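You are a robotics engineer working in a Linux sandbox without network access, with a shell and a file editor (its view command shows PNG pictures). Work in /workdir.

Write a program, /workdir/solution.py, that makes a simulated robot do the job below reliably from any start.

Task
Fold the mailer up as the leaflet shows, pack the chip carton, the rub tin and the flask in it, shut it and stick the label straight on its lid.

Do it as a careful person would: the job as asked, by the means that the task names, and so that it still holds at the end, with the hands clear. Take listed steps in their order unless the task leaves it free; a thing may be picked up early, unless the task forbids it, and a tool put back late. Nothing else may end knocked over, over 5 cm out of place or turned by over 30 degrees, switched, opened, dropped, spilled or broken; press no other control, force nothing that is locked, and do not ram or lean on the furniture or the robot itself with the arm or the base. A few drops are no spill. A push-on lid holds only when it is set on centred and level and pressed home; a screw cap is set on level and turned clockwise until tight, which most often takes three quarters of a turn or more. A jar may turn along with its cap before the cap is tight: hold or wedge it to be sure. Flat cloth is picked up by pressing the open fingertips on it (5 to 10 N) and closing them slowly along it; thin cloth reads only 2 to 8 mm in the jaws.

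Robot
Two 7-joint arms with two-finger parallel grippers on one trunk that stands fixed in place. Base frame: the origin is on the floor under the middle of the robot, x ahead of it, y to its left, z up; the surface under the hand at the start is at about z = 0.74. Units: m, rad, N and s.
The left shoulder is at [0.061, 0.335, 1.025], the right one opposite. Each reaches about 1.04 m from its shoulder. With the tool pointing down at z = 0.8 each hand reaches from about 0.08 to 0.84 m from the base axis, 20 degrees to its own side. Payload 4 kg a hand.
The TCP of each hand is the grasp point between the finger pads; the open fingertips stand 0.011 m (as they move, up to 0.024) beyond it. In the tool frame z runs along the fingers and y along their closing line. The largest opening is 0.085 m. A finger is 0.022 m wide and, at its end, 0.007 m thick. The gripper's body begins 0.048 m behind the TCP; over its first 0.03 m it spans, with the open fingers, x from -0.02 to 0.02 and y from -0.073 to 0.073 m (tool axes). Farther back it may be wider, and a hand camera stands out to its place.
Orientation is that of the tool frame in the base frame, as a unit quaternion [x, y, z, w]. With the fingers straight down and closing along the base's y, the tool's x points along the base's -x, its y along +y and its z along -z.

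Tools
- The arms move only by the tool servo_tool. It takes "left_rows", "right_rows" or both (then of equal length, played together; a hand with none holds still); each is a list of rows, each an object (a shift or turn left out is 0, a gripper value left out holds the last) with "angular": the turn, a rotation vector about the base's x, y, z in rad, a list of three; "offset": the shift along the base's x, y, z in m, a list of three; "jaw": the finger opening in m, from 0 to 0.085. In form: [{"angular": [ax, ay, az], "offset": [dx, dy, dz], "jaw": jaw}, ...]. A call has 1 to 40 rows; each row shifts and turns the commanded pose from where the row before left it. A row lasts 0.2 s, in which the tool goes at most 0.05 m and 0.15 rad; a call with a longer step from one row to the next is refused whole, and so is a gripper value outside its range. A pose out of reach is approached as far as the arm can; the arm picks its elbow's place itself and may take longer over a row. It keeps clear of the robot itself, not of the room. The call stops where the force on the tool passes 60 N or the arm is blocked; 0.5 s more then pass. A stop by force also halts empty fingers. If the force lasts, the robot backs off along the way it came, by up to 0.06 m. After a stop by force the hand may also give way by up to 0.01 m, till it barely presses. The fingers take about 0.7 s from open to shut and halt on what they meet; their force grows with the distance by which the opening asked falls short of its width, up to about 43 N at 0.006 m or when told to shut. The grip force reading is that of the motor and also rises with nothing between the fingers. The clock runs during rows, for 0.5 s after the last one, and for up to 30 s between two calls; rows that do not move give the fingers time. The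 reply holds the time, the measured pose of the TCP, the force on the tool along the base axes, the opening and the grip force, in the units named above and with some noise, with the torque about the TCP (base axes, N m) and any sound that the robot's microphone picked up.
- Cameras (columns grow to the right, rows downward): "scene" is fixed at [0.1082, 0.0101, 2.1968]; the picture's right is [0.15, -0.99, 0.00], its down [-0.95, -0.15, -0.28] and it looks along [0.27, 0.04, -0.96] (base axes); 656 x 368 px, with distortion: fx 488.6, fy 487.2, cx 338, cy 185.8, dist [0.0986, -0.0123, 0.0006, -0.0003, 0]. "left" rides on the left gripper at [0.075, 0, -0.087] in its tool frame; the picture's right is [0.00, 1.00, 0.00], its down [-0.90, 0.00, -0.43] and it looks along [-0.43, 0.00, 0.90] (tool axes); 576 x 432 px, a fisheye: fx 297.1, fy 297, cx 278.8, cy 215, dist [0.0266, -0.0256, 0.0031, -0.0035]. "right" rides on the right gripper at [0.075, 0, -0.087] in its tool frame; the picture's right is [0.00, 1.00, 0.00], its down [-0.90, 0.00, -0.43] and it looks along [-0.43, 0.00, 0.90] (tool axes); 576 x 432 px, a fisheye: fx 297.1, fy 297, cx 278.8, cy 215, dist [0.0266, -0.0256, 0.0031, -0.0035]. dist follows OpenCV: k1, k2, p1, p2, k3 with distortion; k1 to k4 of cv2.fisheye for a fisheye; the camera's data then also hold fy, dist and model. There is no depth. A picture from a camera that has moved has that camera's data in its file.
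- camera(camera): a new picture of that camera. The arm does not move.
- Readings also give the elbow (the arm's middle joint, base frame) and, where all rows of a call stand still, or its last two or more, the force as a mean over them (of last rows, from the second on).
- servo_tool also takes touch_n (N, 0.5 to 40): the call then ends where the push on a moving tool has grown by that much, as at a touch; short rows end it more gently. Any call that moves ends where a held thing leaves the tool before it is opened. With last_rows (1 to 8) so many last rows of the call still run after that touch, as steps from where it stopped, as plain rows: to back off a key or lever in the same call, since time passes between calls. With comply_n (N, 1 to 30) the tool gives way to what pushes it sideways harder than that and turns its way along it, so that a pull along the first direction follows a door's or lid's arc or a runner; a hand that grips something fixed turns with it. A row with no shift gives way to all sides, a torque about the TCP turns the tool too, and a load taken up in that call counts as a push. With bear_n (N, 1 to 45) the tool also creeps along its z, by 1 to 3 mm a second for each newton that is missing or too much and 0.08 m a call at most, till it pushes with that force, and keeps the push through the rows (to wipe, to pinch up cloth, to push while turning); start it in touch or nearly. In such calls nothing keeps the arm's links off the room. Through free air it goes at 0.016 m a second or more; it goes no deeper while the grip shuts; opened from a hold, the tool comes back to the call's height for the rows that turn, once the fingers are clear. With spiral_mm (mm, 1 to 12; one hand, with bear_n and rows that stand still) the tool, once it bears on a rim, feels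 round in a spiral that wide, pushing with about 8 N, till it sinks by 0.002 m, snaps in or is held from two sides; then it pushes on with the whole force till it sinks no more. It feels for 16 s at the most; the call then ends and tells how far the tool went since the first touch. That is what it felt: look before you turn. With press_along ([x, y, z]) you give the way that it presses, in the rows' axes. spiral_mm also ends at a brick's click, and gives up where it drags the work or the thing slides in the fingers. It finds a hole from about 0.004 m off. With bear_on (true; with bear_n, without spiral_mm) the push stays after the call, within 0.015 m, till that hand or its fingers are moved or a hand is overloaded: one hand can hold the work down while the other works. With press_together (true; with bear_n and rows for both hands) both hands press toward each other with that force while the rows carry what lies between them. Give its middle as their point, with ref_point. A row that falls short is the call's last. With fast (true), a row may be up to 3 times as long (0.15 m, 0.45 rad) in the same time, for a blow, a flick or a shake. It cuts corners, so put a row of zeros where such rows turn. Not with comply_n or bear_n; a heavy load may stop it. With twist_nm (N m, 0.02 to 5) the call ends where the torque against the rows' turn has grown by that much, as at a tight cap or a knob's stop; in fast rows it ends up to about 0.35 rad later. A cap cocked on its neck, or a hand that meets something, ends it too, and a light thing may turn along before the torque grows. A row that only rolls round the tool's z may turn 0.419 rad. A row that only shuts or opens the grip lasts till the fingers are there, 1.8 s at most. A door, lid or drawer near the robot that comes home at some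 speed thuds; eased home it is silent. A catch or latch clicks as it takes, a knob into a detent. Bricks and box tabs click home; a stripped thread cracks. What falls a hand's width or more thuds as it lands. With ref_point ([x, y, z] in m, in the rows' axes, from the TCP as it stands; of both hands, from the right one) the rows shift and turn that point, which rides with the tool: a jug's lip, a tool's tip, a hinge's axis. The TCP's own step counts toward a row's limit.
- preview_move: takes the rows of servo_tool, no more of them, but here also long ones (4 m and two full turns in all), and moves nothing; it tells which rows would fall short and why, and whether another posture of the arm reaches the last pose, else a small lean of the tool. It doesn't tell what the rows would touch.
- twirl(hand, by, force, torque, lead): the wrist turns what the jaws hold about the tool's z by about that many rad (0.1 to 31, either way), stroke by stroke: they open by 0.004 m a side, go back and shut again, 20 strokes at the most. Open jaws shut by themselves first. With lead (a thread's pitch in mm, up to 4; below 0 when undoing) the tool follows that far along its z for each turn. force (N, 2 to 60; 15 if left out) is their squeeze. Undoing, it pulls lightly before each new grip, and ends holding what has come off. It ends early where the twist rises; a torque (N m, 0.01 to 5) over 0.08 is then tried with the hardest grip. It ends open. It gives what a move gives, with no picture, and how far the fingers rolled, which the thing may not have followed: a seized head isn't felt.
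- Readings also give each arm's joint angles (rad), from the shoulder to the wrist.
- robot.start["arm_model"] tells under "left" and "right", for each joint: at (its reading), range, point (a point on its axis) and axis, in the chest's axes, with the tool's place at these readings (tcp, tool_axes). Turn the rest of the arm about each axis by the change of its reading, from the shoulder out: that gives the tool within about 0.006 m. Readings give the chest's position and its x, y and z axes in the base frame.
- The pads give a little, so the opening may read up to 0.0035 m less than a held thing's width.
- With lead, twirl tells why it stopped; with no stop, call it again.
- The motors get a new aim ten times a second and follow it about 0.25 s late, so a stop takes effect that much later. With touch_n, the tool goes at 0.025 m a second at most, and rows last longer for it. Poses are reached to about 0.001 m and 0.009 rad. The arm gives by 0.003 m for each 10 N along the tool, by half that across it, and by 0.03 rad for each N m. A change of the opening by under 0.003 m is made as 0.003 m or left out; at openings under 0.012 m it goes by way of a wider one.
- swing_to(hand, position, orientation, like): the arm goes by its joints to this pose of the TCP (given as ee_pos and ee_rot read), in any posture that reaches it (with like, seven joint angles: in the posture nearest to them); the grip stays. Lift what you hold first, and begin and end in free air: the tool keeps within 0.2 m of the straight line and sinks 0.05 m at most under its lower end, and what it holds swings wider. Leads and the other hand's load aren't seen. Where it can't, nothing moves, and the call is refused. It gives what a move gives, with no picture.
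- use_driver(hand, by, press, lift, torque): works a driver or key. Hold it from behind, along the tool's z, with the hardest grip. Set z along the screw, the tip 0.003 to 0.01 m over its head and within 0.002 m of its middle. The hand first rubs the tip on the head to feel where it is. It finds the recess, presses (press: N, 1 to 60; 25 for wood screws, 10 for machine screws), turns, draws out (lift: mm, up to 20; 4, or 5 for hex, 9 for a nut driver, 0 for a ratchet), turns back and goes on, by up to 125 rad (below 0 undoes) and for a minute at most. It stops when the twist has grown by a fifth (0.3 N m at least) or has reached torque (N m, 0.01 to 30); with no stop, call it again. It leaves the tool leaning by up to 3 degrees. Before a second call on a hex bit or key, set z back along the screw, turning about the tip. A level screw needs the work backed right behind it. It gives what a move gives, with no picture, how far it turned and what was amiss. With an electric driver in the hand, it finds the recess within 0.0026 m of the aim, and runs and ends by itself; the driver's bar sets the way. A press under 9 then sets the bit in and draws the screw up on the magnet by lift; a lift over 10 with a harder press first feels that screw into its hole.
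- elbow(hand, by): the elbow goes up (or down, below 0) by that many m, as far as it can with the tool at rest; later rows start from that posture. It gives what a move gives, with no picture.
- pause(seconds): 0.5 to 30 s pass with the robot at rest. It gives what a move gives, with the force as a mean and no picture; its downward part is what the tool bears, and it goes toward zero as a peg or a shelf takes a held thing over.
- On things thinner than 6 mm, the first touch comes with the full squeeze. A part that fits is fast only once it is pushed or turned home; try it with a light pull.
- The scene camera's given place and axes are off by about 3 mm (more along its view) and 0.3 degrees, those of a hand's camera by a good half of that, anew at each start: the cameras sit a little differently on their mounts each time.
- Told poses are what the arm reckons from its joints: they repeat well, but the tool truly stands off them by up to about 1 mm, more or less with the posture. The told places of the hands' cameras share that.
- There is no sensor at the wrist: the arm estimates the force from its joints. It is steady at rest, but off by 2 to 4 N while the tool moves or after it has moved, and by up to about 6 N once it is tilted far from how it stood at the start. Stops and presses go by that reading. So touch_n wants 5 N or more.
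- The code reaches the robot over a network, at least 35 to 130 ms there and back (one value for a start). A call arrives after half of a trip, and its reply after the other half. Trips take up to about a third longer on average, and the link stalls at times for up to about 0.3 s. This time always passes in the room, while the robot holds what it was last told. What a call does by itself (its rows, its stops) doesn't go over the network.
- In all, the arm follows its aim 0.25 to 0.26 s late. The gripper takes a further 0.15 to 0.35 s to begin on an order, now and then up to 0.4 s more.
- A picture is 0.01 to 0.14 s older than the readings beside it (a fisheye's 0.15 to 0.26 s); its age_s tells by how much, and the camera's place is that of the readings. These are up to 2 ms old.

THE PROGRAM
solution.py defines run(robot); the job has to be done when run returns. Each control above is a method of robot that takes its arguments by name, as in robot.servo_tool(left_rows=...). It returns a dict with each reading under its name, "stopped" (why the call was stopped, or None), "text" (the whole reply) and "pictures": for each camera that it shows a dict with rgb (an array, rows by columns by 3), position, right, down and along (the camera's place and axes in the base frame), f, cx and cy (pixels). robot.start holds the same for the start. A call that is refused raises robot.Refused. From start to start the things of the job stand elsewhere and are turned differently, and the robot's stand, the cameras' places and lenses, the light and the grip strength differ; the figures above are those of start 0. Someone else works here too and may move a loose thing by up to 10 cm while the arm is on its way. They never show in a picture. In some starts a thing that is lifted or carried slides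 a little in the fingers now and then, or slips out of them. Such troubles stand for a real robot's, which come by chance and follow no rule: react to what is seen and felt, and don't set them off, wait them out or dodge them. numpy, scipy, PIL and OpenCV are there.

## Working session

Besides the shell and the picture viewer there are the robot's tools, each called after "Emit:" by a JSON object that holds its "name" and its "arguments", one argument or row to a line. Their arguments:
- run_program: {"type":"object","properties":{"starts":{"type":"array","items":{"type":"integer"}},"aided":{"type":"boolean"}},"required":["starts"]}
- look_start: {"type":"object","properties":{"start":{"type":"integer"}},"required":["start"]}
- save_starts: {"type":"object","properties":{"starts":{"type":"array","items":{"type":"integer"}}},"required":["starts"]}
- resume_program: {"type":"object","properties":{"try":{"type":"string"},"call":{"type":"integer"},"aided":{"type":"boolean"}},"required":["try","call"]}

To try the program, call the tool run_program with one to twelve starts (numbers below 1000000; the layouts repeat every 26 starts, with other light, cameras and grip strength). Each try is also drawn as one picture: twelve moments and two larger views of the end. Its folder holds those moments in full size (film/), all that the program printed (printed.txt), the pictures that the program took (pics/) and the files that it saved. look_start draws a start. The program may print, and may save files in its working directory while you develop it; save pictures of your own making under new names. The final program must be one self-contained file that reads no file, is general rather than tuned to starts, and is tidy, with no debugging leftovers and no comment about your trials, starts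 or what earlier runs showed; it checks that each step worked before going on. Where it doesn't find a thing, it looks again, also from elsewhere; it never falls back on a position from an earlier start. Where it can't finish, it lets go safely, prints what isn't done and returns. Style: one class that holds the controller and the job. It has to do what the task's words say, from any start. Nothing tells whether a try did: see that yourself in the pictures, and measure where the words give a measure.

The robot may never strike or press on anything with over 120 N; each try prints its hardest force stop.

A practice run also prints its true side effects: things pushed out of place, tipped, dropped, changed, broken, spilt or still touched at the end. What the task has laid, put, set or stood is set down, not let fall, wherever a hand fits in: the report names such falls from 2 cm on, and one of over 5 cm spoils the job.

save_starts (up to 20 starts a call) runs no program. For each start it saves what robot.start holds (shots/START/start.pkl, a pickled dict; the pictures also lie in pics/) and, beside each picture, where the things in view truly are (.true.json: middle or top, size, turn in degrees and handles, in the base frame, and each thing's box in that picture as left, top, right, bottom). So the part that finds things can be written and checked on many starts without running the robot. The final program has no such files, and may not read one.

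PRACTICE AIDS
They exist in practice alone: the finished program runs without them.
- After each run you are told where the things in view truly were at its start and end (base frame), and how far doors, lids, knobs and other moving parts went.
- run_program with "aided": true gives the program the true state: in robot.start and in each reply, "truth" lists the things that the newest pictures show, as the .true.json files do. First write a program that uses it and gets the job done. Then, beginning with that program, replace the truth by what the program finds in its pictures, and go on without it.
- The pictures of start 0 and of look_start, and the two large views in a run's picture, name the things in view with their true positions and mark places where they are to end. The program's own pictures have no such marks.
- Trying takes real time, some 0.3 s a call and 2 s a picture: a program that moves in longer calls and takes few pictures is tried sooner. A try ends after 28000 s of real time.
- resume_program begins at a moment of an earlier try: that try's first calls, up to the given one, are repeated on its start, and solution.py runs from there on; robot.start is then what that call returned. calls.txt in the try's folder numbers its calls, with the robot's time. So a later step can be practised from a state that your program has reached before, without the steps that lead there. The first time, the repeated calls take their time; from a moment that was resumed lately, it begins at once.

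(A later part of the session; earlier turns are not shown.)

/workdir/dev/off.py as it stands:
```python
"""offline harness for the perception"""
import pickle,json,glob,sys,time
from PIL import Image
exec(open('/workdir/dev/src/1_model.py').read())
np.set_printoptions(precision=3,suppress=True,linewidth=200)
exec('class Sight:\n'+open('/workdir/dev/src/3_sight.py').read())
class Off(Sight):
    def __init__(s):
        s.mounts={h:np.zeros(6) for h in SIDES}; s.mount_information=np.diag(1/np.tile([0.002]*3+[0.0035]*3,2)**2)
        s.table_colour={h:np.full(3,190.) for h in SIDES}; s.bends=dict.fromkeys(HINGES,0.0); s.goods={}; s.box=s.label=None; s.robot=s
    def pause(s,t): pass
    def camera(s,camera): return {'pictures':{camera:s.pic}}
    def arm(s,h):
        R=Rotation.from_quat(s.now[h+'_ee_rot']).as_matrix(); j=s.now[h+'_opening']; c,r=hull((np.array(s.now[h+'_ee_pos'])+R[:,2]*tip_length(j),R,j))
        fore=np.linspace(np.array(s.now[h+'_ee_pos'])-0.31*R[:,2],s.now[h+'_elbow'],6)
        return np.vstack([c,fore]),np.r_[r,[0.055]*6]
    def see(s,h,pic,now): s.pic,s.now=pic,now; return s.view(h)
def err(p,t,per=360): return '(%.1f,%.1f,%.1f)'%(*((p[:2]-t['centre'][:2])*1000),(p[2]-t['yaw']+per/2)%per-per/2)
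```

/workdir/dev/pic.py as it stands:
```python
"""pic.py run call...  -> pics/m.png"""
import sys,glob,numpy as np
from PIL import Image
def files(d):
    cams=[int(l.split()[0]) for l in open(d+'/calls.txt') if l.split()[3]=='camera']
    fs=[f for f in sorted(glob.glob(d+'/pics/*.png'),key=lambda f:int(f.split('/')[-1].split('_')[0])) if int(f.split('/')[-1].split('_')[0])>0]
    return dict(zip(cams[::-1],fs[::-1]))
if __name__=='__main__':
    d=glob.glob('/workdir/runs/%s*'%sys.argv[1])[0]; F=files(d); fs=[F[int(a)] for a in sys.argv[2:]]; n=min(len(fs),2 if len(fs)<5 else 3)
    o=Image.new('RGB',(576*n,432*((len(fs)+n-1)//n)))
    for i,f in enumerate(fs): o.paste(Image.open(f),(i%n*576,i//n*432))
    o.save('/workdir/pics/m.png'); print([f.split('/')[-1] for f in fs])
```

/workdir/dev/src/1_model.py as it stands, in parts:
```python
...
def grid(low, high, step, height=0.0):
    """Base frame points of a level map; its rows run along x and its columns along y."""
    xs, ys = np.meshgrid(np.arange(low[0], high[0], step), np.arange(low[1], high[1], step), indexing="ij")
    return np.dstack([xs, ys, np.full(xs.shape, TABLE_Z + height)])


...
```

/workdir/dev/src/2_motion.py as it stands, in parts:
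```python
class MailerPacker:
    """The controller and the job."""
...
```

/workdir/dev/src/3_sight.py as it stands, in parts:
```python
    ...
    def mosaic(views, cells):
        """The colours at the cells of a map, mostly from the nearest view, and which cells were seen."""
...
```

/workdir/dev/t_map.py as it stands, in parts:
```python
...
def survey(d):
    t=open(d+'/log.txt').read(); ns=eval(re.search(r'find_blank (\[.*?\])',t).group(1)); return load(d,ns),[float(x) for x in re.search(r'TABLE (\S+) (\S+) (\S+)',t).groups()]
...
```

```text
truly, at the start (base frame, m): mailer middle [0.435, 0.08, 0.741], turned -69.0 degrees; chip carton middle [0.465, 0.398, 0.748], turned -160.0 degrees; mailer inside top [0.439, 0.082, 0.743], turned -69.0 degrees; rub tin middle [0.362, 0.528, 0.748], turned -98.0 degrees; flask middle [0.65, 0.38, 0.748], turned -18.0 degrees; label middle [0.619, -0.288, 0.815], turned -129.0 degrees; mailer front wall middle [0.347, 0.047, 0.741], turned to 0.0 degrees (shut 90.0, open 0.0); mailer right front ear middle [0.391, -0.066, 0.741], turned to -0.0 degrees (shut 90.0, open 0.0); mailer right outer wall middle [0.482, -0.045, 0.741], turned to -0.0 degrees (shut 90.0, open 0.0); mailer right wall top middle [0.496, -0.082, 0.741], turned to 0.0 degrees (shut 90.0, open 0.0); mailer left front ear middle [0.305, 0.161, 0.741], turned to -0.0 degrees (shut 90.0, open 0.0); mailer back wall middle [0.524, 0.114, 0.741], turned to -0.0 degrees (shut 90.0, open 0.0); mailer left outer wall middle [0.388, 0.205, 0.741], turned to -0.0 degrees (shut 90.0, open 0.0); mailer right back ear middle [0.565, -0.001, 0.741], turned to 0.0 degrees (shut 90.0, open 0.0); mailer right inner wall middle [0.51, -0.117, 0.741], turned to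 0.0 degrees (shut 90.0, open 0.0); mailer left wall top middle [0.374, 0.242, 0.741], turned to 0.0 degrees (shut 90.0, open 0.0)
truly, at the end (base frame, m): rub tin middle [0.362, 0.528, 0.748], turned -98.0 degrees; label middle [0.533, 0.072, 0.812], turned -90.0 degrees; mailer right wall top middle [0.532, 0.004, 0.813], turned to 81.3 degrees (shut 90.0, open 0.0); mailer left wall top middle [0.535, 0.194, 0.812], turned to 94.2 degrees (shut 90.0, open 0.0); label feeder middle [0.647, -0.31, 0.777], turned -129.0 degrees; mailer right outer wall middle [0.532, 0.0, 0.777], turned to 89.7 degrees (shut 90.0, open 0.0); mailer left outer wall middle [0.535, 0.197, 0.777], turned to 89.6 degrees (shut 90.0, open 0.0); mailer right inner wall middle [0.532, 0.008, 0.779], turned to 98.1 degrees (shut 90.0, open 0.0); mailer left inner wall middle [0.535, 0.19, 0.777], turned to 85.2 degrees (shut 90.0, open 0.0); mailer right lid wing middle [0.534, 0.016, 0.784], turned to 99.7 degrees (shut 90.0, open 0.0); mailer left lid wing middle [0.537, 0.182, 0.784], turned to 99.0 degrees (shut 90.0, open 0.0); mailer lid middle [0.534, 0.099, 0.81], turned to 91.5 degrees (shut 90.0, open 0.0); mailer front wall middle [0.474, 0.1, 0.777], turned to 89.4 degrees (shut 90.0, open 0.0); mailer tuck flap middle [0.477, 0.1, 0.776], turned to 88.1 degrees (shut 90.0, open 0.0); mailer back wall middle [0.592, 0.098, 0.777], turned to 90.8 degrees (shut 90.0, open 0.0)
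truly, parts that move: mailer front wall turns from 90 (shut) to 0 (open) degrees: 0 at the start, 0 to 160.1 on the way, 89.4 at the end; mailer right front ear turns from 90 (shut) to 0 (open) degrees: -0 at the start, -67 to 152.8 on the way, 89.5 at the end; mailer right outer wall turns from 90 (shut) to 0 (open) degrees: -0 at the start, -0.9 to 90.3 on the way, 89.7 at the end; mailer right wall top turns from 90 (shut) to 0 (open) degrees: 0 at the start, -0.9 to 99.5 on the way, 81.3 at the end; mailer left front ear turns from 90 (shut) to 0 (open) degrees: -0 at the start, -67 to 152.2 on the way, 89.5 at the end; mailer back wall turns from 90 (shut) to 0 (open) degrees: -0 at the start, -0 to 160.2 on the way, 90.8 at the end; mailer left outer wall turns from 90 (shut) to 0 (open) degrees: -0 at the start, -0 to 90.3 on the way, 89.6 at the end; mailer right back ear turns from 90 (shut) to 0 (open) degrees: 0 at the start, -68.6 to 149.6 on the way, 89.5 at the end
Trying to pack the chip carton: stopped in row 21 (left hand): the held thing left the tool; the commanded pose is now the measured one
Trying to pack the chip carton: stopped in row 5 (left hand): the held thing left the tool; the commanded pose is now the measured one
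Trying to pack the rub tin: stopped in row 35 (left hand): the force on the tool passed its limit at 62 N (the readings are from after the stop); the commanded pose is now the measured one

start 49: the program ran to its end; ended at 1391 s after 663 calls; force stops 0; side effects: none; picture: runs/070_start49/film.png
truly, at the start (base frame, m): mailer middle [0.699, 0.047, 0.741], turned 93.0 degrees; chip carton middle [0.468, 0.3, 0.748], turned -174.0 degrees; mailer inside top [0.695, 0.046, 0.743], turned 93.0 degrees; rub tin middle [0.418, 0.184, 0.748], turned -128.0 degrees; flask middle [0.609, 0.376, 0.748], turned 97.0 degrees; label middle [0.572, -0.368, 0.815], turned -78.0 degrees; mailer left lid wing middle [0.518, -0.077, 0.741], turned to 0.0 degrees (shut 90.0, open 0.0); mailer left back ear middle [0.613, -0.08, 0.741], turned to 0.0 degrees (shut 90.0, open 0.0); mailer lid middle [0.512, 0.036, 0.741], turned to -0.0 degrees (shut 90.0, open 0.0); label feeder middle [0.606, -0.361, 0.777], turned -78.0 degrees; mailer left wall top middle [0.708, -0.126, 0.741], turned to 0.0 degrees (shut 90.0, open 0.0); mailer left inner wall middle [0.711, -0.164, 0.741], turned to 0.0 degrees (shut 90.0, open 0.0); mailer left outer wall middle [0.706, -0.087, 0.741], turned to -0.0 degrees (shut 90.0, open 0.0); mailer right inner wall middle [0.687, 0.257, 0.741], turned to 0.0 degrees (shut 90.0, open 0.0); mailer tuck flap middle [0.423, 0.031, 0.741], turned to -0.0 degrees (shut 90.0, open 0.0); mailer back wall middle [0.604, 0.041, 0.741], turned to -0.0 degrees (shut 90.0, open 0.0)
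truly, at the end (base frame, m): mailer middle [0.536, 0.102, 0.741], turned -91.0 degrees; label middle [0.537, 0.078, 0.812], turned -91.0 degrees; mailer right wall top middle [0.535, 0.007, 0.813], turned to 81.4 degrees (shut 90.0, open 0.0); mailer left wall top middle [0.537, 0.197, 0.813], turned to 80.0 degrees (shut 90.0, open 0.0); label feeder middle [0.606, -0.361, 0.777], turned -78.0 degrees; mailer right outer wall middle [0.535, 0.003, 0.777], turned to 89.7 degrees (shut 90.0, open 0.0); mailer left outer wall middle [0.537, 0.2, 0.777], turned to 89.7 degrees (shut 90.0, open 0.0); mailer right inner wall middle [0.535, 0.01, 0.779], turned to 98.0 degrees (shut 90.0, open 0.0); mailer left inner wall middle [0.537, 0.193, 0.779], turned to 99.3 degrees (shut 90.0, open 0.0); mailer right lid wing middle [0.537, 0.019, 0.784], turned to 100.0 degrees (shut 90.0, open 0.0); mailer left lid wing middle [0.539, 0.184, 0.784], turned to 100.0 degrees (shut 90.0, open 0.0); mailer lid middle [0.537, 0.102, 0.81], turned to 91.5 degrees (shut 90.0, open 0.0); mailer front wall middle [0.477, 0.102, 0.777], turned to 89.4 degrees (shut 90.0, open 0.0); mailer tuck flap middle [0.48, 0.102, 0.776], turned to 88.1 degrees (shut 90.0, open 0.0); mailer back wall middle [0.595, 0.101, 0.777], turned to 90.8 degrees (shut 90.0, open 0.0)
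truly, parts that move: mailer left lid wing turns from 90 (shut) to 0 (open) degrees: 0 at the start, 0 to 172 on the way, 100 at the end; mailer left back ear turns from 90 (shut) to 0 (open) degrees: 0 at the start, -65.1 to 146.8 on the way, 89.5 at the end; mailer lid turns from 90 (shut) to 0 (open) degrees: -0 at the start, -0.8 to 91.5 on the way, 91.5 at the end; mailer left wall top turns from 90 (shut) to 0 (open) degrees: 0 at the start, -0.2 to 90.2 on the way, 80 at the end; mailer left inner wall turns from 90 (shut) to 0 (open) degrees: 0 at the start, 0 to 111.9 on the way, 99.3 at the end; mailer left outer wall turns from 90 (shut) to 0 (open) degrees: -0 at the start, -0 to 90.4 on the way, 89.7 at the end; mailer right inner wall turns from 90 (shut) to 0 (open) degrees: 0 at the start, -0.1 to 107.6 on the way, 98 at the end; mailer tuck flap turns from 90 (shut) to 0 (open) degrees: -0 at the start, -0.7 to 114.4 on the way, 88.1 at the end
Trying to pack the flask: it found no way there; nothing moved

start 50: the program ran to its end; ended at 1192 s after 537 calls; force stops 0; side effects: none; picture: runs/070_start50/film.png
truly, at the start (base frame, m): mailer middle [0.598, 0.056, 0.741], turned -169.0 degrees; chip carton middle [0.764, 0.301, 0.748], turned 3.0 degrees; mailer inside top [0.599, 0.052, 0.743], turned -169.0 degrees; rub tin middle [0.435, 0.407, 0.748], turned -94.0 degrees; flask middle [0.548, 0.309, 0.748], turned 123.0 degrees; label middle [0.663, -0.365, 0.815], turned -66.0 degrees; mailer front wall middle [0.58, 0.149, 0.741], turned to 0.0 degrees (shut 90.0, open 0.0); mailer right front ear middle [0.461, 0.125, 0.741], turned to -0.0 degrees (shut 90.0, open 0.0); mailer right back ear middle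 [0.496, -0.058, 0.741], turned to 0.0 degrees (shut 90.0, open 0.0); mailer left front ear middle [0.7, 0.17, 0.741], turned to -0.0 degrees (shut 90.0, open 0.0); mailer right lid wing middle [0.522, -0.15, 0.741], turned to 0.0 degrees (shut 90.0, open 0.0); mailer right wall top middle [0.428, 0.023, 0.741], turned to 0.0 degrees (shut 90.0, open 0.0); mailer right outer wall middle [0.466, 0.031, 0.741], turned to -0.0 degrees (shut 90.0, open 0.0); mailer right inner wall middle [0.391, 0.016, 0.741], turned to 0.0 degrees (shut 90.0, open 0.0); mailer back wall middle [0.616, -0.037, 0.741], turned to -0.0 degrees (shut 90.0, open 0.0); mailer lid middle [0.633, -0.128, 0.741], turned to -0.0 degrees (shut 90.0, open 0.0)
truly, at the end (base frame, m): mailer middle [0.538, 0.101, 0.741], turned -91.0 degrees; label middle [0.538, 0.074, 0.812], turned -91.0 degrees; mailer right wall top middle [0.537, 0.006, 0.813], turned to 80.7 degrees (shut 90.0, open 0.0); mailer left wall top middle [0.54, 0.196, 0.813], turned to 80.0 degrees (shut 90.0, open 0.0); mailer right outer wall middle [0.537, 0.002, 0.777], turned to 89.7 degrees (shut 90.0, open 0.0); mailer left outer wall middle [0.54, 0.199, 0.777], turned to 89.7 degrees (shut 90.0, open 0.0); mailer right inner wall middle [0.537, 0.01, 0.779], turned to 98.6 degrees (shut 90.0, open 0.0); mailer left inner wall middle [0.54, 0.192, 0.779], turned to 99.4 degrees (shut 90.0, open 0.0); mailer right lid wing middle [0.539, 0.019, 0.784], turned to 100.3 degrees (shut 90.0, open 0.0); mailer left lid wing middle [0.541, 0.183, 0.784], turned to 100.2 degrees (shut 90.0, open 0.0); label feeder middle [0.695, -0.351, 0.777], turned -66.0 degrees; mailer lid middle [0.539, 0.101, 0.81], turned to 91.5 degrees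 (shut 90.0, open 0.0); mailer front wall middle [0.479, 0.102, 0.777], turned to 89.4 degrees (shut 90.0, open 0.0); mailer tuck flap middle [0.482, 0.102, 0.776], turned to 88.1 degrees (shut 90.0, open 0.0); mailer back wall middle [0.597, 0.1, 0.777], turned to 90.8 degrees (shut 90.0, open 0.0)
truly, parts that move: mailer front wall turns from 90 (shut) to 0 (open) degrees: 0 at the start, 0 to 160.5 on the way, 89.4 at the end; mailer right front ear turns from 90 (shut) to 0 (open) degrees: -0 at the start, -69.7 to 154.9 on the way, 89.5 at the end; mailer right back ear turns from 90 (shut) to 0 (open) degrees: 0 at the start, -69.5 to 150.8 on the way, 89.5 at the end; mailer left front ear turns from 90 (shut) to 0 (open) degrees: -0 at the start, -69.7 to 154.4 on the way, 89.5 at the end; mailer right lid wing turns from 90 (shut) to 0 (open) degrees: 0 at the start, 0 to 172 on the way, 100.3 at the end; mailer right wall top turns from 90 (shut) to 0 (open) degrees: 0 at the start, -0.9 to 99.5 on the way, 80.7 at the end; mailer right outer wall turns from 90 (shut) to 0 (open) degrees: -0 at the start, -1.5 to 90.3 on the way, 89.7 at the end; mailer right inner wall turns from 90 (shut) to 0 (open) degrees: 0 at the start, 0 to 111 on the way, 98.6 at the end

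start 29: the program ran to its end; ended at 1187 s after 556 calls; force stops 0; side effects: none; picture: runs/070_start29/film.png
truly, at the start (base frame, m): mailer middle [0.424, -0.049, 0.741], turned -80.0 degrees; chip carton middle [0.421, 0.34, 0.748], turned 123.0 degrees; mailer inside top [0.428, -0.048, 0.743], turned -80.0 degrees; rub tin middle [0.753, 0.342, 0.748], turned -72.0 degrees; flask middle [0.732, 0.155, 0.748], turned 161.0 degrees; label middle [0.606, -0.38, 0.815], turned -88.0 degrees; mailer right back ear middle [0.536, -0.153, 0.741], turned to 0.0 degrees (shut 90.0, open 0.0); mailer right outer wall middle [0.447, -0.181, 0.741], turned to -0.0 degrees (shut 90.0, open 0.0); mailer right wall top middle [0.453, -0.219, 0.741], turned to 0.0 degrees (shut 90.0, open 0.0); mailer right inner wall middle [0.46, -0.257, 0.741], turned to 0.0 degrees (shut 90.0, open 0.0); mailer right lid wing middle [0.628, -0.129, 0.741], turned to 0.0 degrees (shut 90.0, open 0.0); mailer back wall middle [0.517, -0.033, 0.741], turned to -0.0 degrees (shut 90.0, open 0.0); mailer right front ear middle [0.353, -0.184, 0.741], turned to -0.0 degrees (shut 90.0, open 0.0); mailer lid middle [0.609, -0.017, 0.741], turned to -0.0 degrees (shut 90.0, open 0.0); label feeder middle [0.641, -0.379, 0.777], turned -88.0 degrees; mailer left inner wall middle [0.389, 0.16, 0.741], turned to 0.0 degrees (shut 90.0, open 0.0)
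truly, at the end (base frame, m): mailer middle [0.537, 0.099, 0.741], turned -90.0 degrees; label middle [0.539, 0.074, 0.812], turned -91.0 degrees; mailer left wall top middle [0.538, 0.194, 0.813], turned to 78.6 degrees (shut 90.0, open 0.0); mailer right wall top middle [0.537, 0.004, 0.813], turned to 80.5 degrees (shut 90.0, open 0.0); mailer left outer wall middle [0.538, 0.197, 0.777], turned to 89.7 degrees (shut 90.0, open 0.0); mailer right outer wall middle [0.537, 0.0, 0.777], turned to 89.7 degrees (shut 90.0, open 0.0); mailer left inner wall middle [0.538, 0.19, 0.779], turned to 100.7 degrees (shut 90.0, open 0.0); mailer right inner wall middle [0.537, 0.008, 0.779], turned to 98.8 degrees (shut 90.0, open 0.0); mailer left lid wing middle [0.539, 0.182, 0.784], turned to 99.2 degrees (shut 90.0, open 0.0); mailer right lid wing middle [0.538, 0.017, 0.784], turned to 100.2 degrees (shut 90.0, open 0.0); label feeder middle [0.641, -0.379, 0.777], turned -88.0 degrees; mailer lid middle [0.538, 0.099, 0.81], turned to 91.5 degrees (shut 90.0, open 0.0); mailer front wall middle [0.478, 0.099, 0.777], turned to 89.4 degrees (shut 90.0, open 0.0); mailer tuck flap middle [0.481, 0.099, 0.776], turned to 88.1 degrees (shut 90.0, open 0.0); mailer back wall middle [0.596, 0.099, 0.777], turned to 90.8 degrees (shut 90.0, open 0.0)
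truly, parts that move: mailer right back ear turns from 90 (shut) to 0 (open) degrees: 0 at the start, -69.1 to 150.8 on the way, 89.5 at the end; mailer right outer wall turns from 90 (shut) to 0 (open) degrees: -0 at the start, -0.7 to 90.4 on the way, 89.7 at the end; mailer right wall top turns from 90 (shut) to 0 (open) degrees: 0 at the start, -0.9 to 99.6 on the way, 80.5 at the end; mailer right inner wall turns from 90 (shut) to 0 (open) degrees: 0 at the start, 0 to 109.5 on the way, 98.8 at the end; mailer right lid wing turns from 90 (shut) to 0 (open) degrees: 0 at the start, 0 to 172 on the way, 100.2 at the end; mailer back wall turns from 90 (shut) to 0 (open) degrees: -0 at the start, -0 to 160.1 on the way, 90.8 at the end; mailer right front ear turns from 90 (shut) to 0 (open) degrees: -0 at the start, -61.9 to 153.9 on the way, 89.5 at the end; mailer lid turns from 90 (shut) to 0 (open) degrees: -0 at the start, -1.3 to 91.5 on the way, 91.5 at the end

start 31: the program ran to its end; ended at 1244 s after 565 calls; force stops 0; side effects: none; picture: runs/070_start31/film.png
truly, at the start (base frame, m): mailer middle [0.513, -0.046, 0.741], turned 46.0 degrees; chip carton middle [0.777, 0.161, 0.748], turned -125.0 degrees; mailer inside top [0.51, -0.044, 0.743], turned 46.0 degrees; rub tin middle [0.468, 0.283, 0.748], turned -110.0 degrees; flask middle [0.592, 0.238, 0.748], turned 76.0 degrees; label middle [0.424, -0.419, 0.815], turned -98.0 degrees; mailer left front ear middle [0.495, -0.198, 0.741], turned to -0.0 degrees (shut 90.0, open 0.0); mailer left outer wall middle [0.42, -0.143, 0.741], turned to -0.0 degrees (shut 90.0, open 0.0); mailer left wall top middle [0.392, -0.171, 0.741], turned to -0.0 degrees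 (shut 90.0, open 0.0); mailer left inner wall middle [0.366, -0.198, 0.741], turned to 0.0 degrees (shut 90.0, open 0.0); mailer front wall middle [0.58, -0.112, 0.741], turned to 0.0 degrees (shut 90.0, open 0.0); label feeder middle [0.459, -0.423, 0.777], turned -98.0 degrees; mailer right lid wing middle [0.457, 0.165, 0.741], turned to 0.0 degrees (shut 90.0, open 0.0); mailer lid middle [0.378, 0.084, 0.741], turned to -0.0 degrees (shut 90.0, open 0.0); mailer tuck flap middle [0.314, 0.146, 0.741], turned to -0.0 degrees (shut 90.0, open 0.0); mailer left back ear middle [0.361, -0.069, 0.741], turned to 0.0 degrees (shut 90.0, open 0.0)
truly, at the end (base frame, m): mailer middle [0.541, 0.1, 0.741], turned -90.0 degrees; label middle [0.541, 0.074, 0.812], turned -89.0 degrees; mailer right wall top middle [0.541, 0.004, 0.813], turned to 81.4 degrees (shut 90.0, open 0.0); mailer left wall top middle [0.541, 0.195, 0.813], turned to 80.8 degrees (shut 90.0, open 0.0); mailer right outer wall middle [0.541, 0.001, 0.777], turned to 89.7 degrees (shut 90.0, open 0.0); mailer left outer wall middle [0.541, 0.198, 0.777], turned to 89.7 degrees (shut 90.0, open 0.0); mailer right inner wall middle [0.541, 0.008, 0.779], turned to 98.0 degrees (shut 90.0, open 0.0); mailer right lid wing middle [0.542, 0.017, 0.784], turned to 100.3 degrees (shut 90.0, open 0.0); mailer left inner wall middle [0.541, 0.191, 0.779], turned to 98.5 degrees (shut 90.0, open 0.0); label feeder middle [0.459, -0.423, 0.777], turned -98.0 degrees; mailer lid middle [0.541, 0.1, 0.81], turned to 91.5 degrees (shut 90.0, open 0.0); mailer front wall middle [0.482, 0.1, 0.777], turned to 89.4 degrees (shut 90.0, open 0.0); mailer tuck flap middle [0.485, 0.1, 0.776], turned to 88.1 degrees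 (shut 90.0, open 0.0); mailer back wall middle [0.599, 0.099, 0.777], turned to 90.8 degrees (shut 90.0, open 0.0); leaflet middle [0.929, -0.138, 0.873], turned -94.0 degrees
truly, parts that move: mailer left front ear turns from 90 (shut) to 0 (open) degrees: -0 at the start, -69.9 to 150.7 on the way, 89.5 at the end; mailer left outer wall turns from 90 (shut) to 0 (open) degrees: -0 at the start, -0 to 90.3 on the way, 89.7 at the end; mailer left wall top turns from 90 (shut) to 0 (open) degrees: -0 at the start, -0 to 92.1 on the way, 80.8 at the end; mailer left inner wall turns from 90 (shut) to 0 (open) degrees: 0 at the start, 0 to 110.9 on the way, 98.5 at the end; mailer front wall turns from 90 (shut) to 0 (open) degrees: 0 at the start, 0 to 160.6 on the way, 89.4 at the end; mailer right lid wing turns from 90 (shut) to 0 (open) degrees: 0 at the start, 0 to 172 on the way, 100.3 at the end; mailer lid turns from 90 (shut) to 0 (open) degrees: -0 at the start, -0.1 to 91.5 on the way, 91.5 at the end; mailer tuck flap turns from 90 (shut) to 0 (open) degrees: -0 at the start, -0.6 to 114.4 on the way, 88.1 at the end

start 39: the program ran to its end; ended at 1205 s after 549 calls; force stops 0; side effects: none; picture: runs/070_start39/film.png
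truly, at the start (base frame, m): mailer middle [0.581, -0.171, 0.741], turned -143.0 degrees; chip carton middle [0.497, 0.142, 0.748], turned 32.0 degrees; mailer inside top [0.583, -0.175, 0.743], turned -143.0 degrees; rub tin middle [0.527, 0.393, 0.748], turned 26.0 degrees; flask middle [0.659, 0.152, 0.748], turned 97.0 degrees; label middle [0.509, -0.504, 0.815], turned -94.0 degrees; mailer right back ear middle [0.539, -0.318, 0.741], turned to 0.0 degrees (shut 90.0, open 0.0); mailer back wall middle [0.637, -0.247, 0.741], turned to -0.0 degrees (shut 90.0, open 0.0); mailer right outer wall middle [0.473, -0.251, 0.741], turned to -0.0 degrees (shut 90.0, open 0.0); mailer right lid wing middle [0.601, -0.389, 0.741], turned to 0.0 degrees (shut 90.0, open 0.0); mailer right wall top middle [0.442, -0.275, 0.741], turned to -0.0 degrees (shut 90.0, open 0.0); mailer lid middle [0.693, -0.322, 0.741], turned to -0.0 degrees (shut 90.0, open 0.0); mailer right inner wall middle [0.411, -0.297, 0.741], turned to 0.0 degrees (shut 90.0, open 0.0); mailer right front ear middle [0.428, -0.169, 0.741], turned to -0.0 degrees (shut 90.0, open 0.0); label feeder middle [0.544, -0.506, 0.777], turned -94.0 degrees; mailer front wall middle [0.524, -0.096, 0.741], turned to 0.0 degrees (shut 90.0, open 0.0)
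truly, at the end (base frame, m): mailer middle [0.536, 0.102, 0.741], turned -91.0 degrees; label middle [0.536, 0.076, 0.812], turned -90.0 degrees; mailer left wall top middle [0.537, 0.197, 0.813], turned to 79.9 degrees (shut 90.0, open 0.0); mailer right wall top middle [0.535, 0.007, 0.813], turned to 81.0 degrees (shut 90.0, open 0.0); mailer left outer wall middle [0.537, 0.2, 0.777], turned to 89.7 degrees (shut 90.0, open 0.0); mailer right outer wall middle [0.535, 0.003, 0.777], turned to 89.7 degrees (shut 90.0, open 0.0); mailer left inner wall middle [0.537, 0.193, 0.779], turned to 99.4 degrees (shut 90.0, open 0.0); mailer right inner wall middle [0.535, 0.011, 0.779], turned to 98.3 degrees (shut 90.0, open 0.0); mailer right lid wing middle [0.537, 0.02, 0.784], turned to 100.2 degrees (shut 90.0, open 0.0); mailer lid middle [0.537, 0.102, 0.81], turned to 91.5 degrees (shut 90.0, open 0.0); mailer front wall middle [0.477, 0.103, 0.777], turned to 89.4 degrees (shut 90.0, open 0.0); mailer tuck flap middle [0.48, 0.103, 0.776], turned to 88.1 degrees (shut 90.0, open 0.0); mailer back wall middle [0.595, 0.101, 0.777], turned to 90.8 degrees (shut 90.0, open 0.0); label feeder middle [0.544, -0.506, 0.777], turned -94.0 degrees
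truly, parts that move: mailer right back ear turns from 90 (shut) to 0 (open) degrees: 0 at the start, -70.3 to 151.8 on the way, 89.5 at the end; mailer back wall turns from 90 (shut) to 0 (open) degrees: -0 at the start, -0 to 160.5 on the way, 90.8 at the end; mailer right outer wall turns from 90 (shut) to 0 (open) degrees: -0 at the start, -0.8 to 90.3 on the way, 89.7 at the end; mailer right lid wing turns from 90 (shut) to 0 (open) degrees: 0 at the start, 0 to 172 on the way, 100.2 at the end; mailer right wall top turns from 90 (shut) to 0 (open) degrees: -0 at the start, -0.9 to 98.6 on the way, 81 at the end; mailer lid turns from 90 (shut) to 0 (open) degrees: -0 at the start, -0.5 to 91.5 on the way, 91.5 at the end; mailer right inner wall turns from 90 (shut) to 0 (open) degrees: 0 at the start, 0 to 109.9 on the way, 98.3 at the end; mailer right front ear turns from 90 (shut) to 0 (open) degrees: -0 at the start, -64.1 to 153.8 on the way, 89.5 at the end
```

```bash
cd /workdir/dev; ./P 070; n=$(grep -n "== pack the chip" /workdir/runs/070_start48/log.txt | head -1 | cut -d: -f1); m=$(grep -n "== fold the left wing" /workdir/runs/070_start48/log.txt | head -1 | cut -d: -f1); sed -n "${n},${m}p" /workdir/runs/070_start48/log.txt | grep -v "FIT\|travel<post\|rise<" | sed 's/; the commanded pose is now the measured one//' | cut -c1-200
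```

```text
070_start29 carton(0,4,11 y-1 t0) tin(2,7,27 y0 t0) flask(-1,5,43 y0 t0)
070_start31 carton(-1,4,11 y0 t0) tin(0,5,27 y1 t0) flask(-1,3,43 y1 t0)
070_start39 carton(-0,5,11 y0 t0) tin(-1,8,27 y-1 t0) flask(-0,5,43 y1 t0)
070_start46 carton(1,4,11 y1 t0) tin(1,5,27 y0 t0) flask(1,5,43 y-1 t0)
070_start48 carton(-2,6,11 y1 t0) flask(-1,7,27 y1 t0)
070_start49 carton(-0,0,11 y1 t0) tin(1,4,27 y1 t0) flask(-0,4,43 y1 t0)
070_start50 carton(-0,4,11 y-2 t0) tin(-0,5,27 y1 t0) flask(1,7,43 y-1 t0)
070_start56 carton(-1,4,11 y3 t0) tin(-1,6,27 y1 t0) flask(-1,7,43 y0 t0)
070_start66 carton(0,4,11 y0 t0) tin(1,10,27 y0 t0) flask(-1,3,43 y-1 t0)
070_start67 carton(0,2,11 y0 t0) tin(2,3,27 y-2 t0) flask(1,3,43 y0 t0)
070_start71 carton(0,6,11 y0 t0) tin(1,6,27 y-3 t0) flask(-1,4,43 y-2 t0)
070_start78 carton(-1,2,11 y2 t0) tin(-0,5,27 y0 t0) flask(-0,6,43 y2 t0)
== pack the chip carton @339 694.7s
344 704s travel<search l(-396,-121,267) F(0,1,-0)  
  GOODS [346] carton:(-1.4,-1.1,0.0)
347 710s travel<pick l(-371,-126,52) F(1,-0,0)  
  GOODS [349] carton:(-1.4,-1.1,0.0)
350 712s pick<pack l(-371,-125,23) F(1,0,-1) o75.9  
351 714s pick<pack l(-371,-125,3) F(1,0,1) o75.9  
352 716s pick<pack l(-371,-125,1) F(-0,-1,8) o51.3  
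353 717s pick<pack l(-371,-126,19) F(-0,-1,1) o51.3  | held(-8,-0,13,-0)
354 721s travel<pack l(-232,-57,25) F(-2,0,-1) o40.7 !! stopped in row 21 (left hand): the held thing left the tool | held(-15,24,39,-0)
TROUBLE stopped in row 21 (left hand): the held thing left the tool
355 722s let_go<recover l(-232,-57,27) F(-2,0,-0) o55.2  
356 723s let_go<recover l(-232,-57,88) F(-1,0,1) o55.2  
== pack the chip carton @356 723.3s
362 741s travel<search l(-263,-78,270) F(-0,0,0)  
  GOODS [364] carton:(-1.4,-0.5,2.0)
365 745s travel<pick l(-249,-68,53) F(1,0,1)  
  GOODS [367] carton:(1.0,0.3,2.0)
368 748s pick<pack l(-252,-68,23) F(2,-1,2) o76.4  
369 750s pick<pack l(-252,-68,3) F(-0,0,-1) o76.4  
370 752s pick<pack l(-252,-68,1) F(0,-2,6) o52.0  
371 753s pick<pack l(-253,-67,19) F(0,-0,-1) o52.0  | held(-8,0,12,-0)
372 756s travel<pack l(-190,-36,27) F(0,-1,-0) o52.0  
375 758s pack<act l(-150,-36,88) F(-3,-0,1) o41.6 !! stopped in row 5 (left hand): the held thing left the tool | held(7,31,102,-0)
TROUBLE stopped in row 5 (left hand): the held thing left the tool
376 759s let_go<recover l(-150,-36,90) F(-2,-0,1) o55.2  
377 760s let_go<recover l(-150,-36,151) F(0,-1,1) o55.2  
== pack the chip carton @377 760.3s
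384 780s travel<search l(-180,-55,270) F(-1,-1,-0)  
  GOODS [386] carton:(-1.0,0.3,0.0)
387 785s travel<pick l(-184,-34,52) F(-0,-1,0)  
  GOODS [389] carton:(-1.6,-2.2,0.0)
390 788s pick<pack l(-181,-34,22) F(-0,1,0) o76.4  
391 790s pick<pack l(-181,-35,3) F(0,-1,0) o76.4  
392 791s pick<pack l(-182,-33,0) F(-1,-2,10) o51.3  
393 792s pick<pack l(-181,-34,18) F(0,2,-1) o51.3  | held(-10,1,13,-0)
394 798s travel<pack l(-191,-33,25) F(1,1,1) o51.3  
397 803s pack<act l(-1,-4,88) F(1,0,1) o51.3  
398 806s pack<act l(-1,-4,16) F(1,-0,1) o51.3  
399 808s pack<act l(-1,-3,4) F(-1,-0,2) o51.3 !! TOUCH 
400 810s pack<act l(-1,-3,6) F(-1,-0,1) o64.4  
401 812s pack<act l(-191,-35,100) F(1,2,-0) o64.4  
== pack the rub tin @401 812.3s
408 832s travel<search l(-358,51,267) F(-1,-0,2)  
  GOODS [410] tin:-
411 835s travel<search l(-451,19,270) F(1,-0,0)  
  GOODS [413] tin:-
414 840s travel<search l(-280,99,270) F(0,0,1)  
  GOODS [416] tin:(-535.5,-215.0,8.0)
== move the mailer @416 841.5s
422 852s travel<take_handle l(-65,-64,87) F(-0,-2,-2) o45.3  
425 855s take_handle<carry l(-49,-63,44) F(1,-2,2) o45.3  
426 856s take_handle<carry l(-49,-60,44) F(1,-2,0) o20.5  
427 857s take_handle<carry l(-49,-60,44) F(1,-1,0) o2.8  | carton(489,20,752,180,1)
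429 860s carry<draw l(20,-60,44) F(1,-2,0) o2.8  | carton(489,-49,752,180,1) mailer(482,-50,743,-90,1)
430 862s let_go<draw l(-49,-60,45) F(0,-2,0) o29.9  
431 863s let_go<draw l(-70,-62,102) F(1,-0,0) o29.9  
437 875s travel<pick l(-34,89,74) F(-1,-0,2) !! stopped in row 35 (left hand): the force on the tool passed its limit at 62 N (the readings are from after the | carton(548,-71,751,142,0) liw=84 lwt=95
TROUBLE stopped in row 35 (left hand): the force on the tool passed its limit at 62 N (the readings are from after the stop)
438 876s let_go<recover l(-35,89,73) F(-2,-2,2)  
439 877s let_go<recover l(-34,89,133) F(-3,-1,-1)  
== pack the rub tin @439 877.1s
447 894s travel<search l(-79,-48,270) F(1,2,-2)  
  GOODS [449] tin:-
450 899s travel<search l(-390,-375,270) F(3,0,1)  
  GOODS [452] tin:-
453 904s travel<search l(-308,-204,270) F(-0,-1,2)  
  GOODS [455] tin:-
456 908s travel<search l(-196,-345,270) F(1,-0,1)  
  GOODS [458] tin:-
459 914s travel<search l(-213,-166,270) F(0,-2,1)  
  GOODS [461] tin:-
462 924s travel<pat_down l(-58,-45,114) F(-1,-1,-1)  
463 925s travel<pat_down l(-55,-42,111) F(1,0,2)  
464 930s pat_down<pack l(-54,-41,17) F(-0,-0,-1) !! TOUCH 
465 931s pat_down<pack l(-55,-42,110) F(-0,1,0)  
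466 932s travel<pat_down l(-55,-7,110) F(1,0,2)  
467 937s pat_down<pack l(-55,-6,15) F(-1,0,1) !! TOUCH | carton(552,-66,751,142,0) mailer(546,-64,742,-129,0)
468 938s pat_down<pack l(-55,-5,111) F(1,-0,1)  
== pack the flask @468 938.5s
477 967s travel<search l(-403,-257,271) F(-1,-0,-0)  
  GOODS [479] flask:(1.7,1.4,-3.0)
480 972s travel<pick l(-411,-191,54) F(-0,-0,1)  
  GOODS [482] flask:(-1.3,2.1,3.0)
483 975s pick<pack l(-412,-188,24) F(1,-1,-1) o70.4  
484 976s pick<pack l(-412,-188,3) F(3,0,1) o70.4  
485 978s pick<pack l(-412,-187,0) F(1,1,4) o46.5  
486 979s pick<pack l(-413,-188,21) F(-0,-2,-0) o46.5  | held(-12,1,14,-0)
487 985s travel<pack l(-191,-35,27) F(0,0,-1) o46.5  
490 989s pack<act l(-2,-5,90) F(-2,-1,1) o46.5  
491 992s pack<act l(-1,-5,49) F(1,1,0) o46.5  
492 994s pack<act l(-1,-5,20) F(1,-1,1) o46.5 !! TOUCH 
493 995s pack<act l(-1,-5,22) F(1,-0,-0) o58.4  
494 998s pack<act l(-190,-36,100) F(-0,0,0) o58.4  
== move the mailer @499 1001.6s
504 1008s travel<take_handle l(-65,-65,87) F(1,1,0) o45.3  
507 1010s take_handle<carry l(-50,-64,43) F(-0,1,-0) o45.3  
508 1011s take_handle<carry l(-51,-61,44) F(1,1,0) o20.5  
509 1012s take_handle<carry l(-51,-61,44) F(1,2,1) o2.8  
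510 1015s carry<draw l(-118,-195,44) F(1,-0,0) o3.2  | carton(536,102,752,-179,1) flask(537,100,768,-179,1) mailer(529,99,742,-90,1)
511 1016s let_go<draw l(-50,-60,44) F(0,-0,0) o29.9  
512 1017s let_go<draw l(-72,-62,101) F(0,0,-1) o29.9  
== fold the left wing in @518 1023.7s
```

```bash
cd /workdir/dev; grep -n "GOODS\|TABLE" /workdir/runs/070_start48/log.txt | head -6; python pic.py 070_start48 410 413 416 455; python t_g6.py 070
```

```text
7:  TABLE 0.282 0.422 0.797 0.823,-0.089,0.757,0.325
9:  GOODS [6, 8, 12, 14] carton:(1.7,-1.1,-2.0) tin:- flask:(-0.6,0.1,0.0)
15:  TABLE 0.282 0.426 0.799 0.823,-0.077,0.757,0.337
16:  GOODS [6, 8, 12, 14, 18, 20, 24, 26] carton:(1.7,-1.1,-2.0) tin:- flask:(-0.6,0.1,0.0)
22:  TABLE 0.282 0.422 0.799 0.823,-0.077,0.757,0.337
23:  GOODS [6, 8, 12, 14, 18, 20, 24, 26, 30, 32, 36, 38] carton:(1.7,-1.1,-2.0) tin:- flask:(-0.6,0.1,0.0)
['460_left.png', '463_left.png', '466_left.png', '507_left.png']multiprocessing.pool.RemoteTraceback: 
"""
Traceback (most recent call last):
  File "/workdir/dev/t_g6.py", line 18, in one
    v=vs[-1]; o.box=v['box'] if v['box'] is not None else looks[0]['out'][0]; o.bends=v['bends']; S.clear(); f=o.find_goods(vs,GOODS)
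                                                                                                               ~~~~~~~~~~~~^^^^^^^^^^
  File "<string>", line 210, in find_goods
AttributeError: 'Off' object has no attribute 'on_table'. Did you mean: 'find_table'?
"""

The above exception was the direct cause of the following exception:

Traceback (most recent call last):
  File "/workdir/dev/t_g6.py", line 28, in <module>
    with mp.Pool(6) as p: R=sum(p.map(one,sorted(d for a in sys.argv[1:] for d in glob.glob('/workdir/runs/%s*'%a))),[])
                                ~~~~~^^^^^^^^^^^^^^^^^^^^^^^^^^^^^^^^^^^^^^^^^^^^^^^^^^^^^^^^^^^^^^^^^^^^^^^^^^^^^^^
AttributeError: 'Off' object has no attribute 'on_table'
```

View /workdir/pics/m.png

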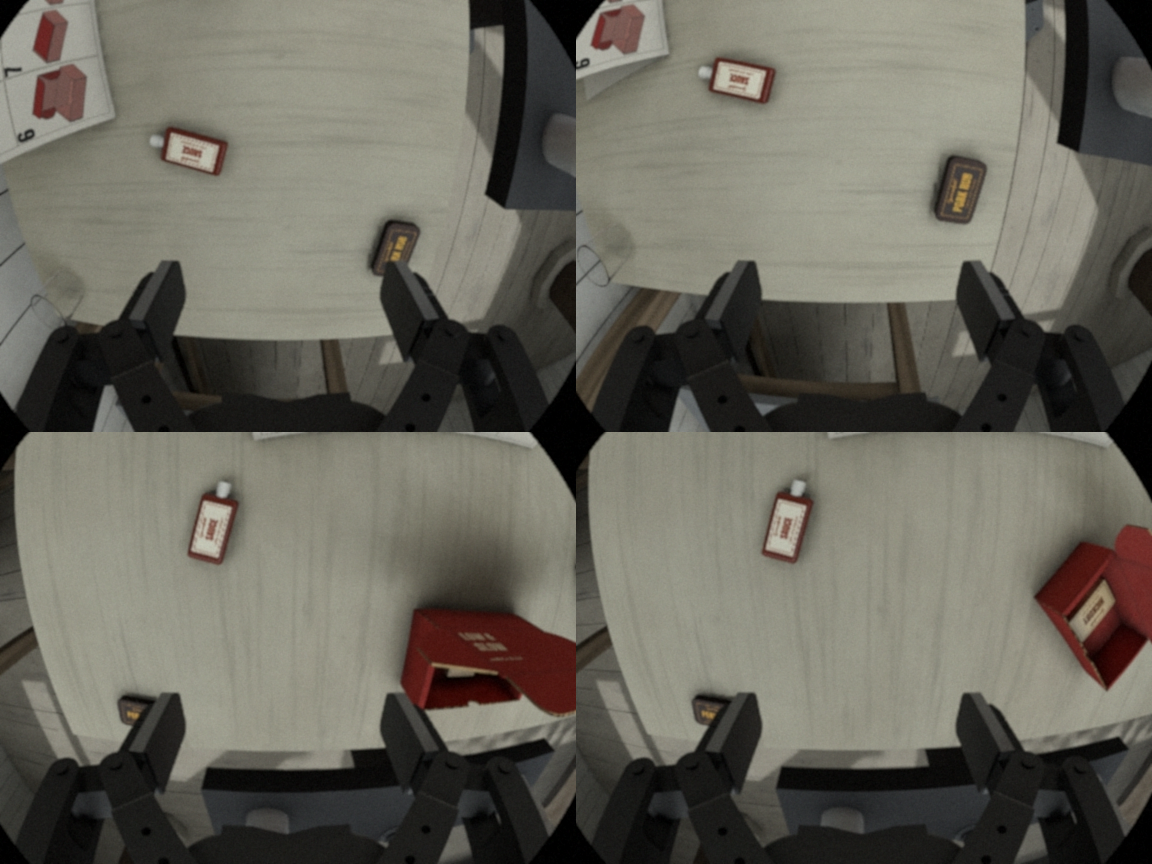

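```bash
cd /workdir/dev; cat > t_edge.py <<'E'
from t_map import *
tiles=[]
for d in sorted(glob.glob('/workdir/runs/070*')+glob.glob('/workdir/runs/068*')):
    V,(f,l,b)=survey(d); cells=grid((0.12,0.3),(f+0.5,0.82),0.004)
    im=np.zeros((200,130,3),np.uint8); m=np.clip(MailerPacker.mosaic(V,cells)[0]*150,0,255); im[:len(m)]=m[:200,:130]
    im[::4,int((l-0.3)/0.004)]=(0,0,255); im[int((f-0.12)/0.004),::4]=(0,0,255); im=np.ascontiguousarray(im[::-1,::-1]); cv2.putText(im,'%s %.2f'%(d.split('start')[1],l),(3,195),0,0.45,(255,255,0),1); tiles.append(im)
o=np.vstack([np.hstack(tiles[i:i+12]) for i in range(0,len(tiles),12)]); Image.fromarray(o).save('/workdir/pics/m.png')
E
python t_edge.py
```

```text
(no output)
```

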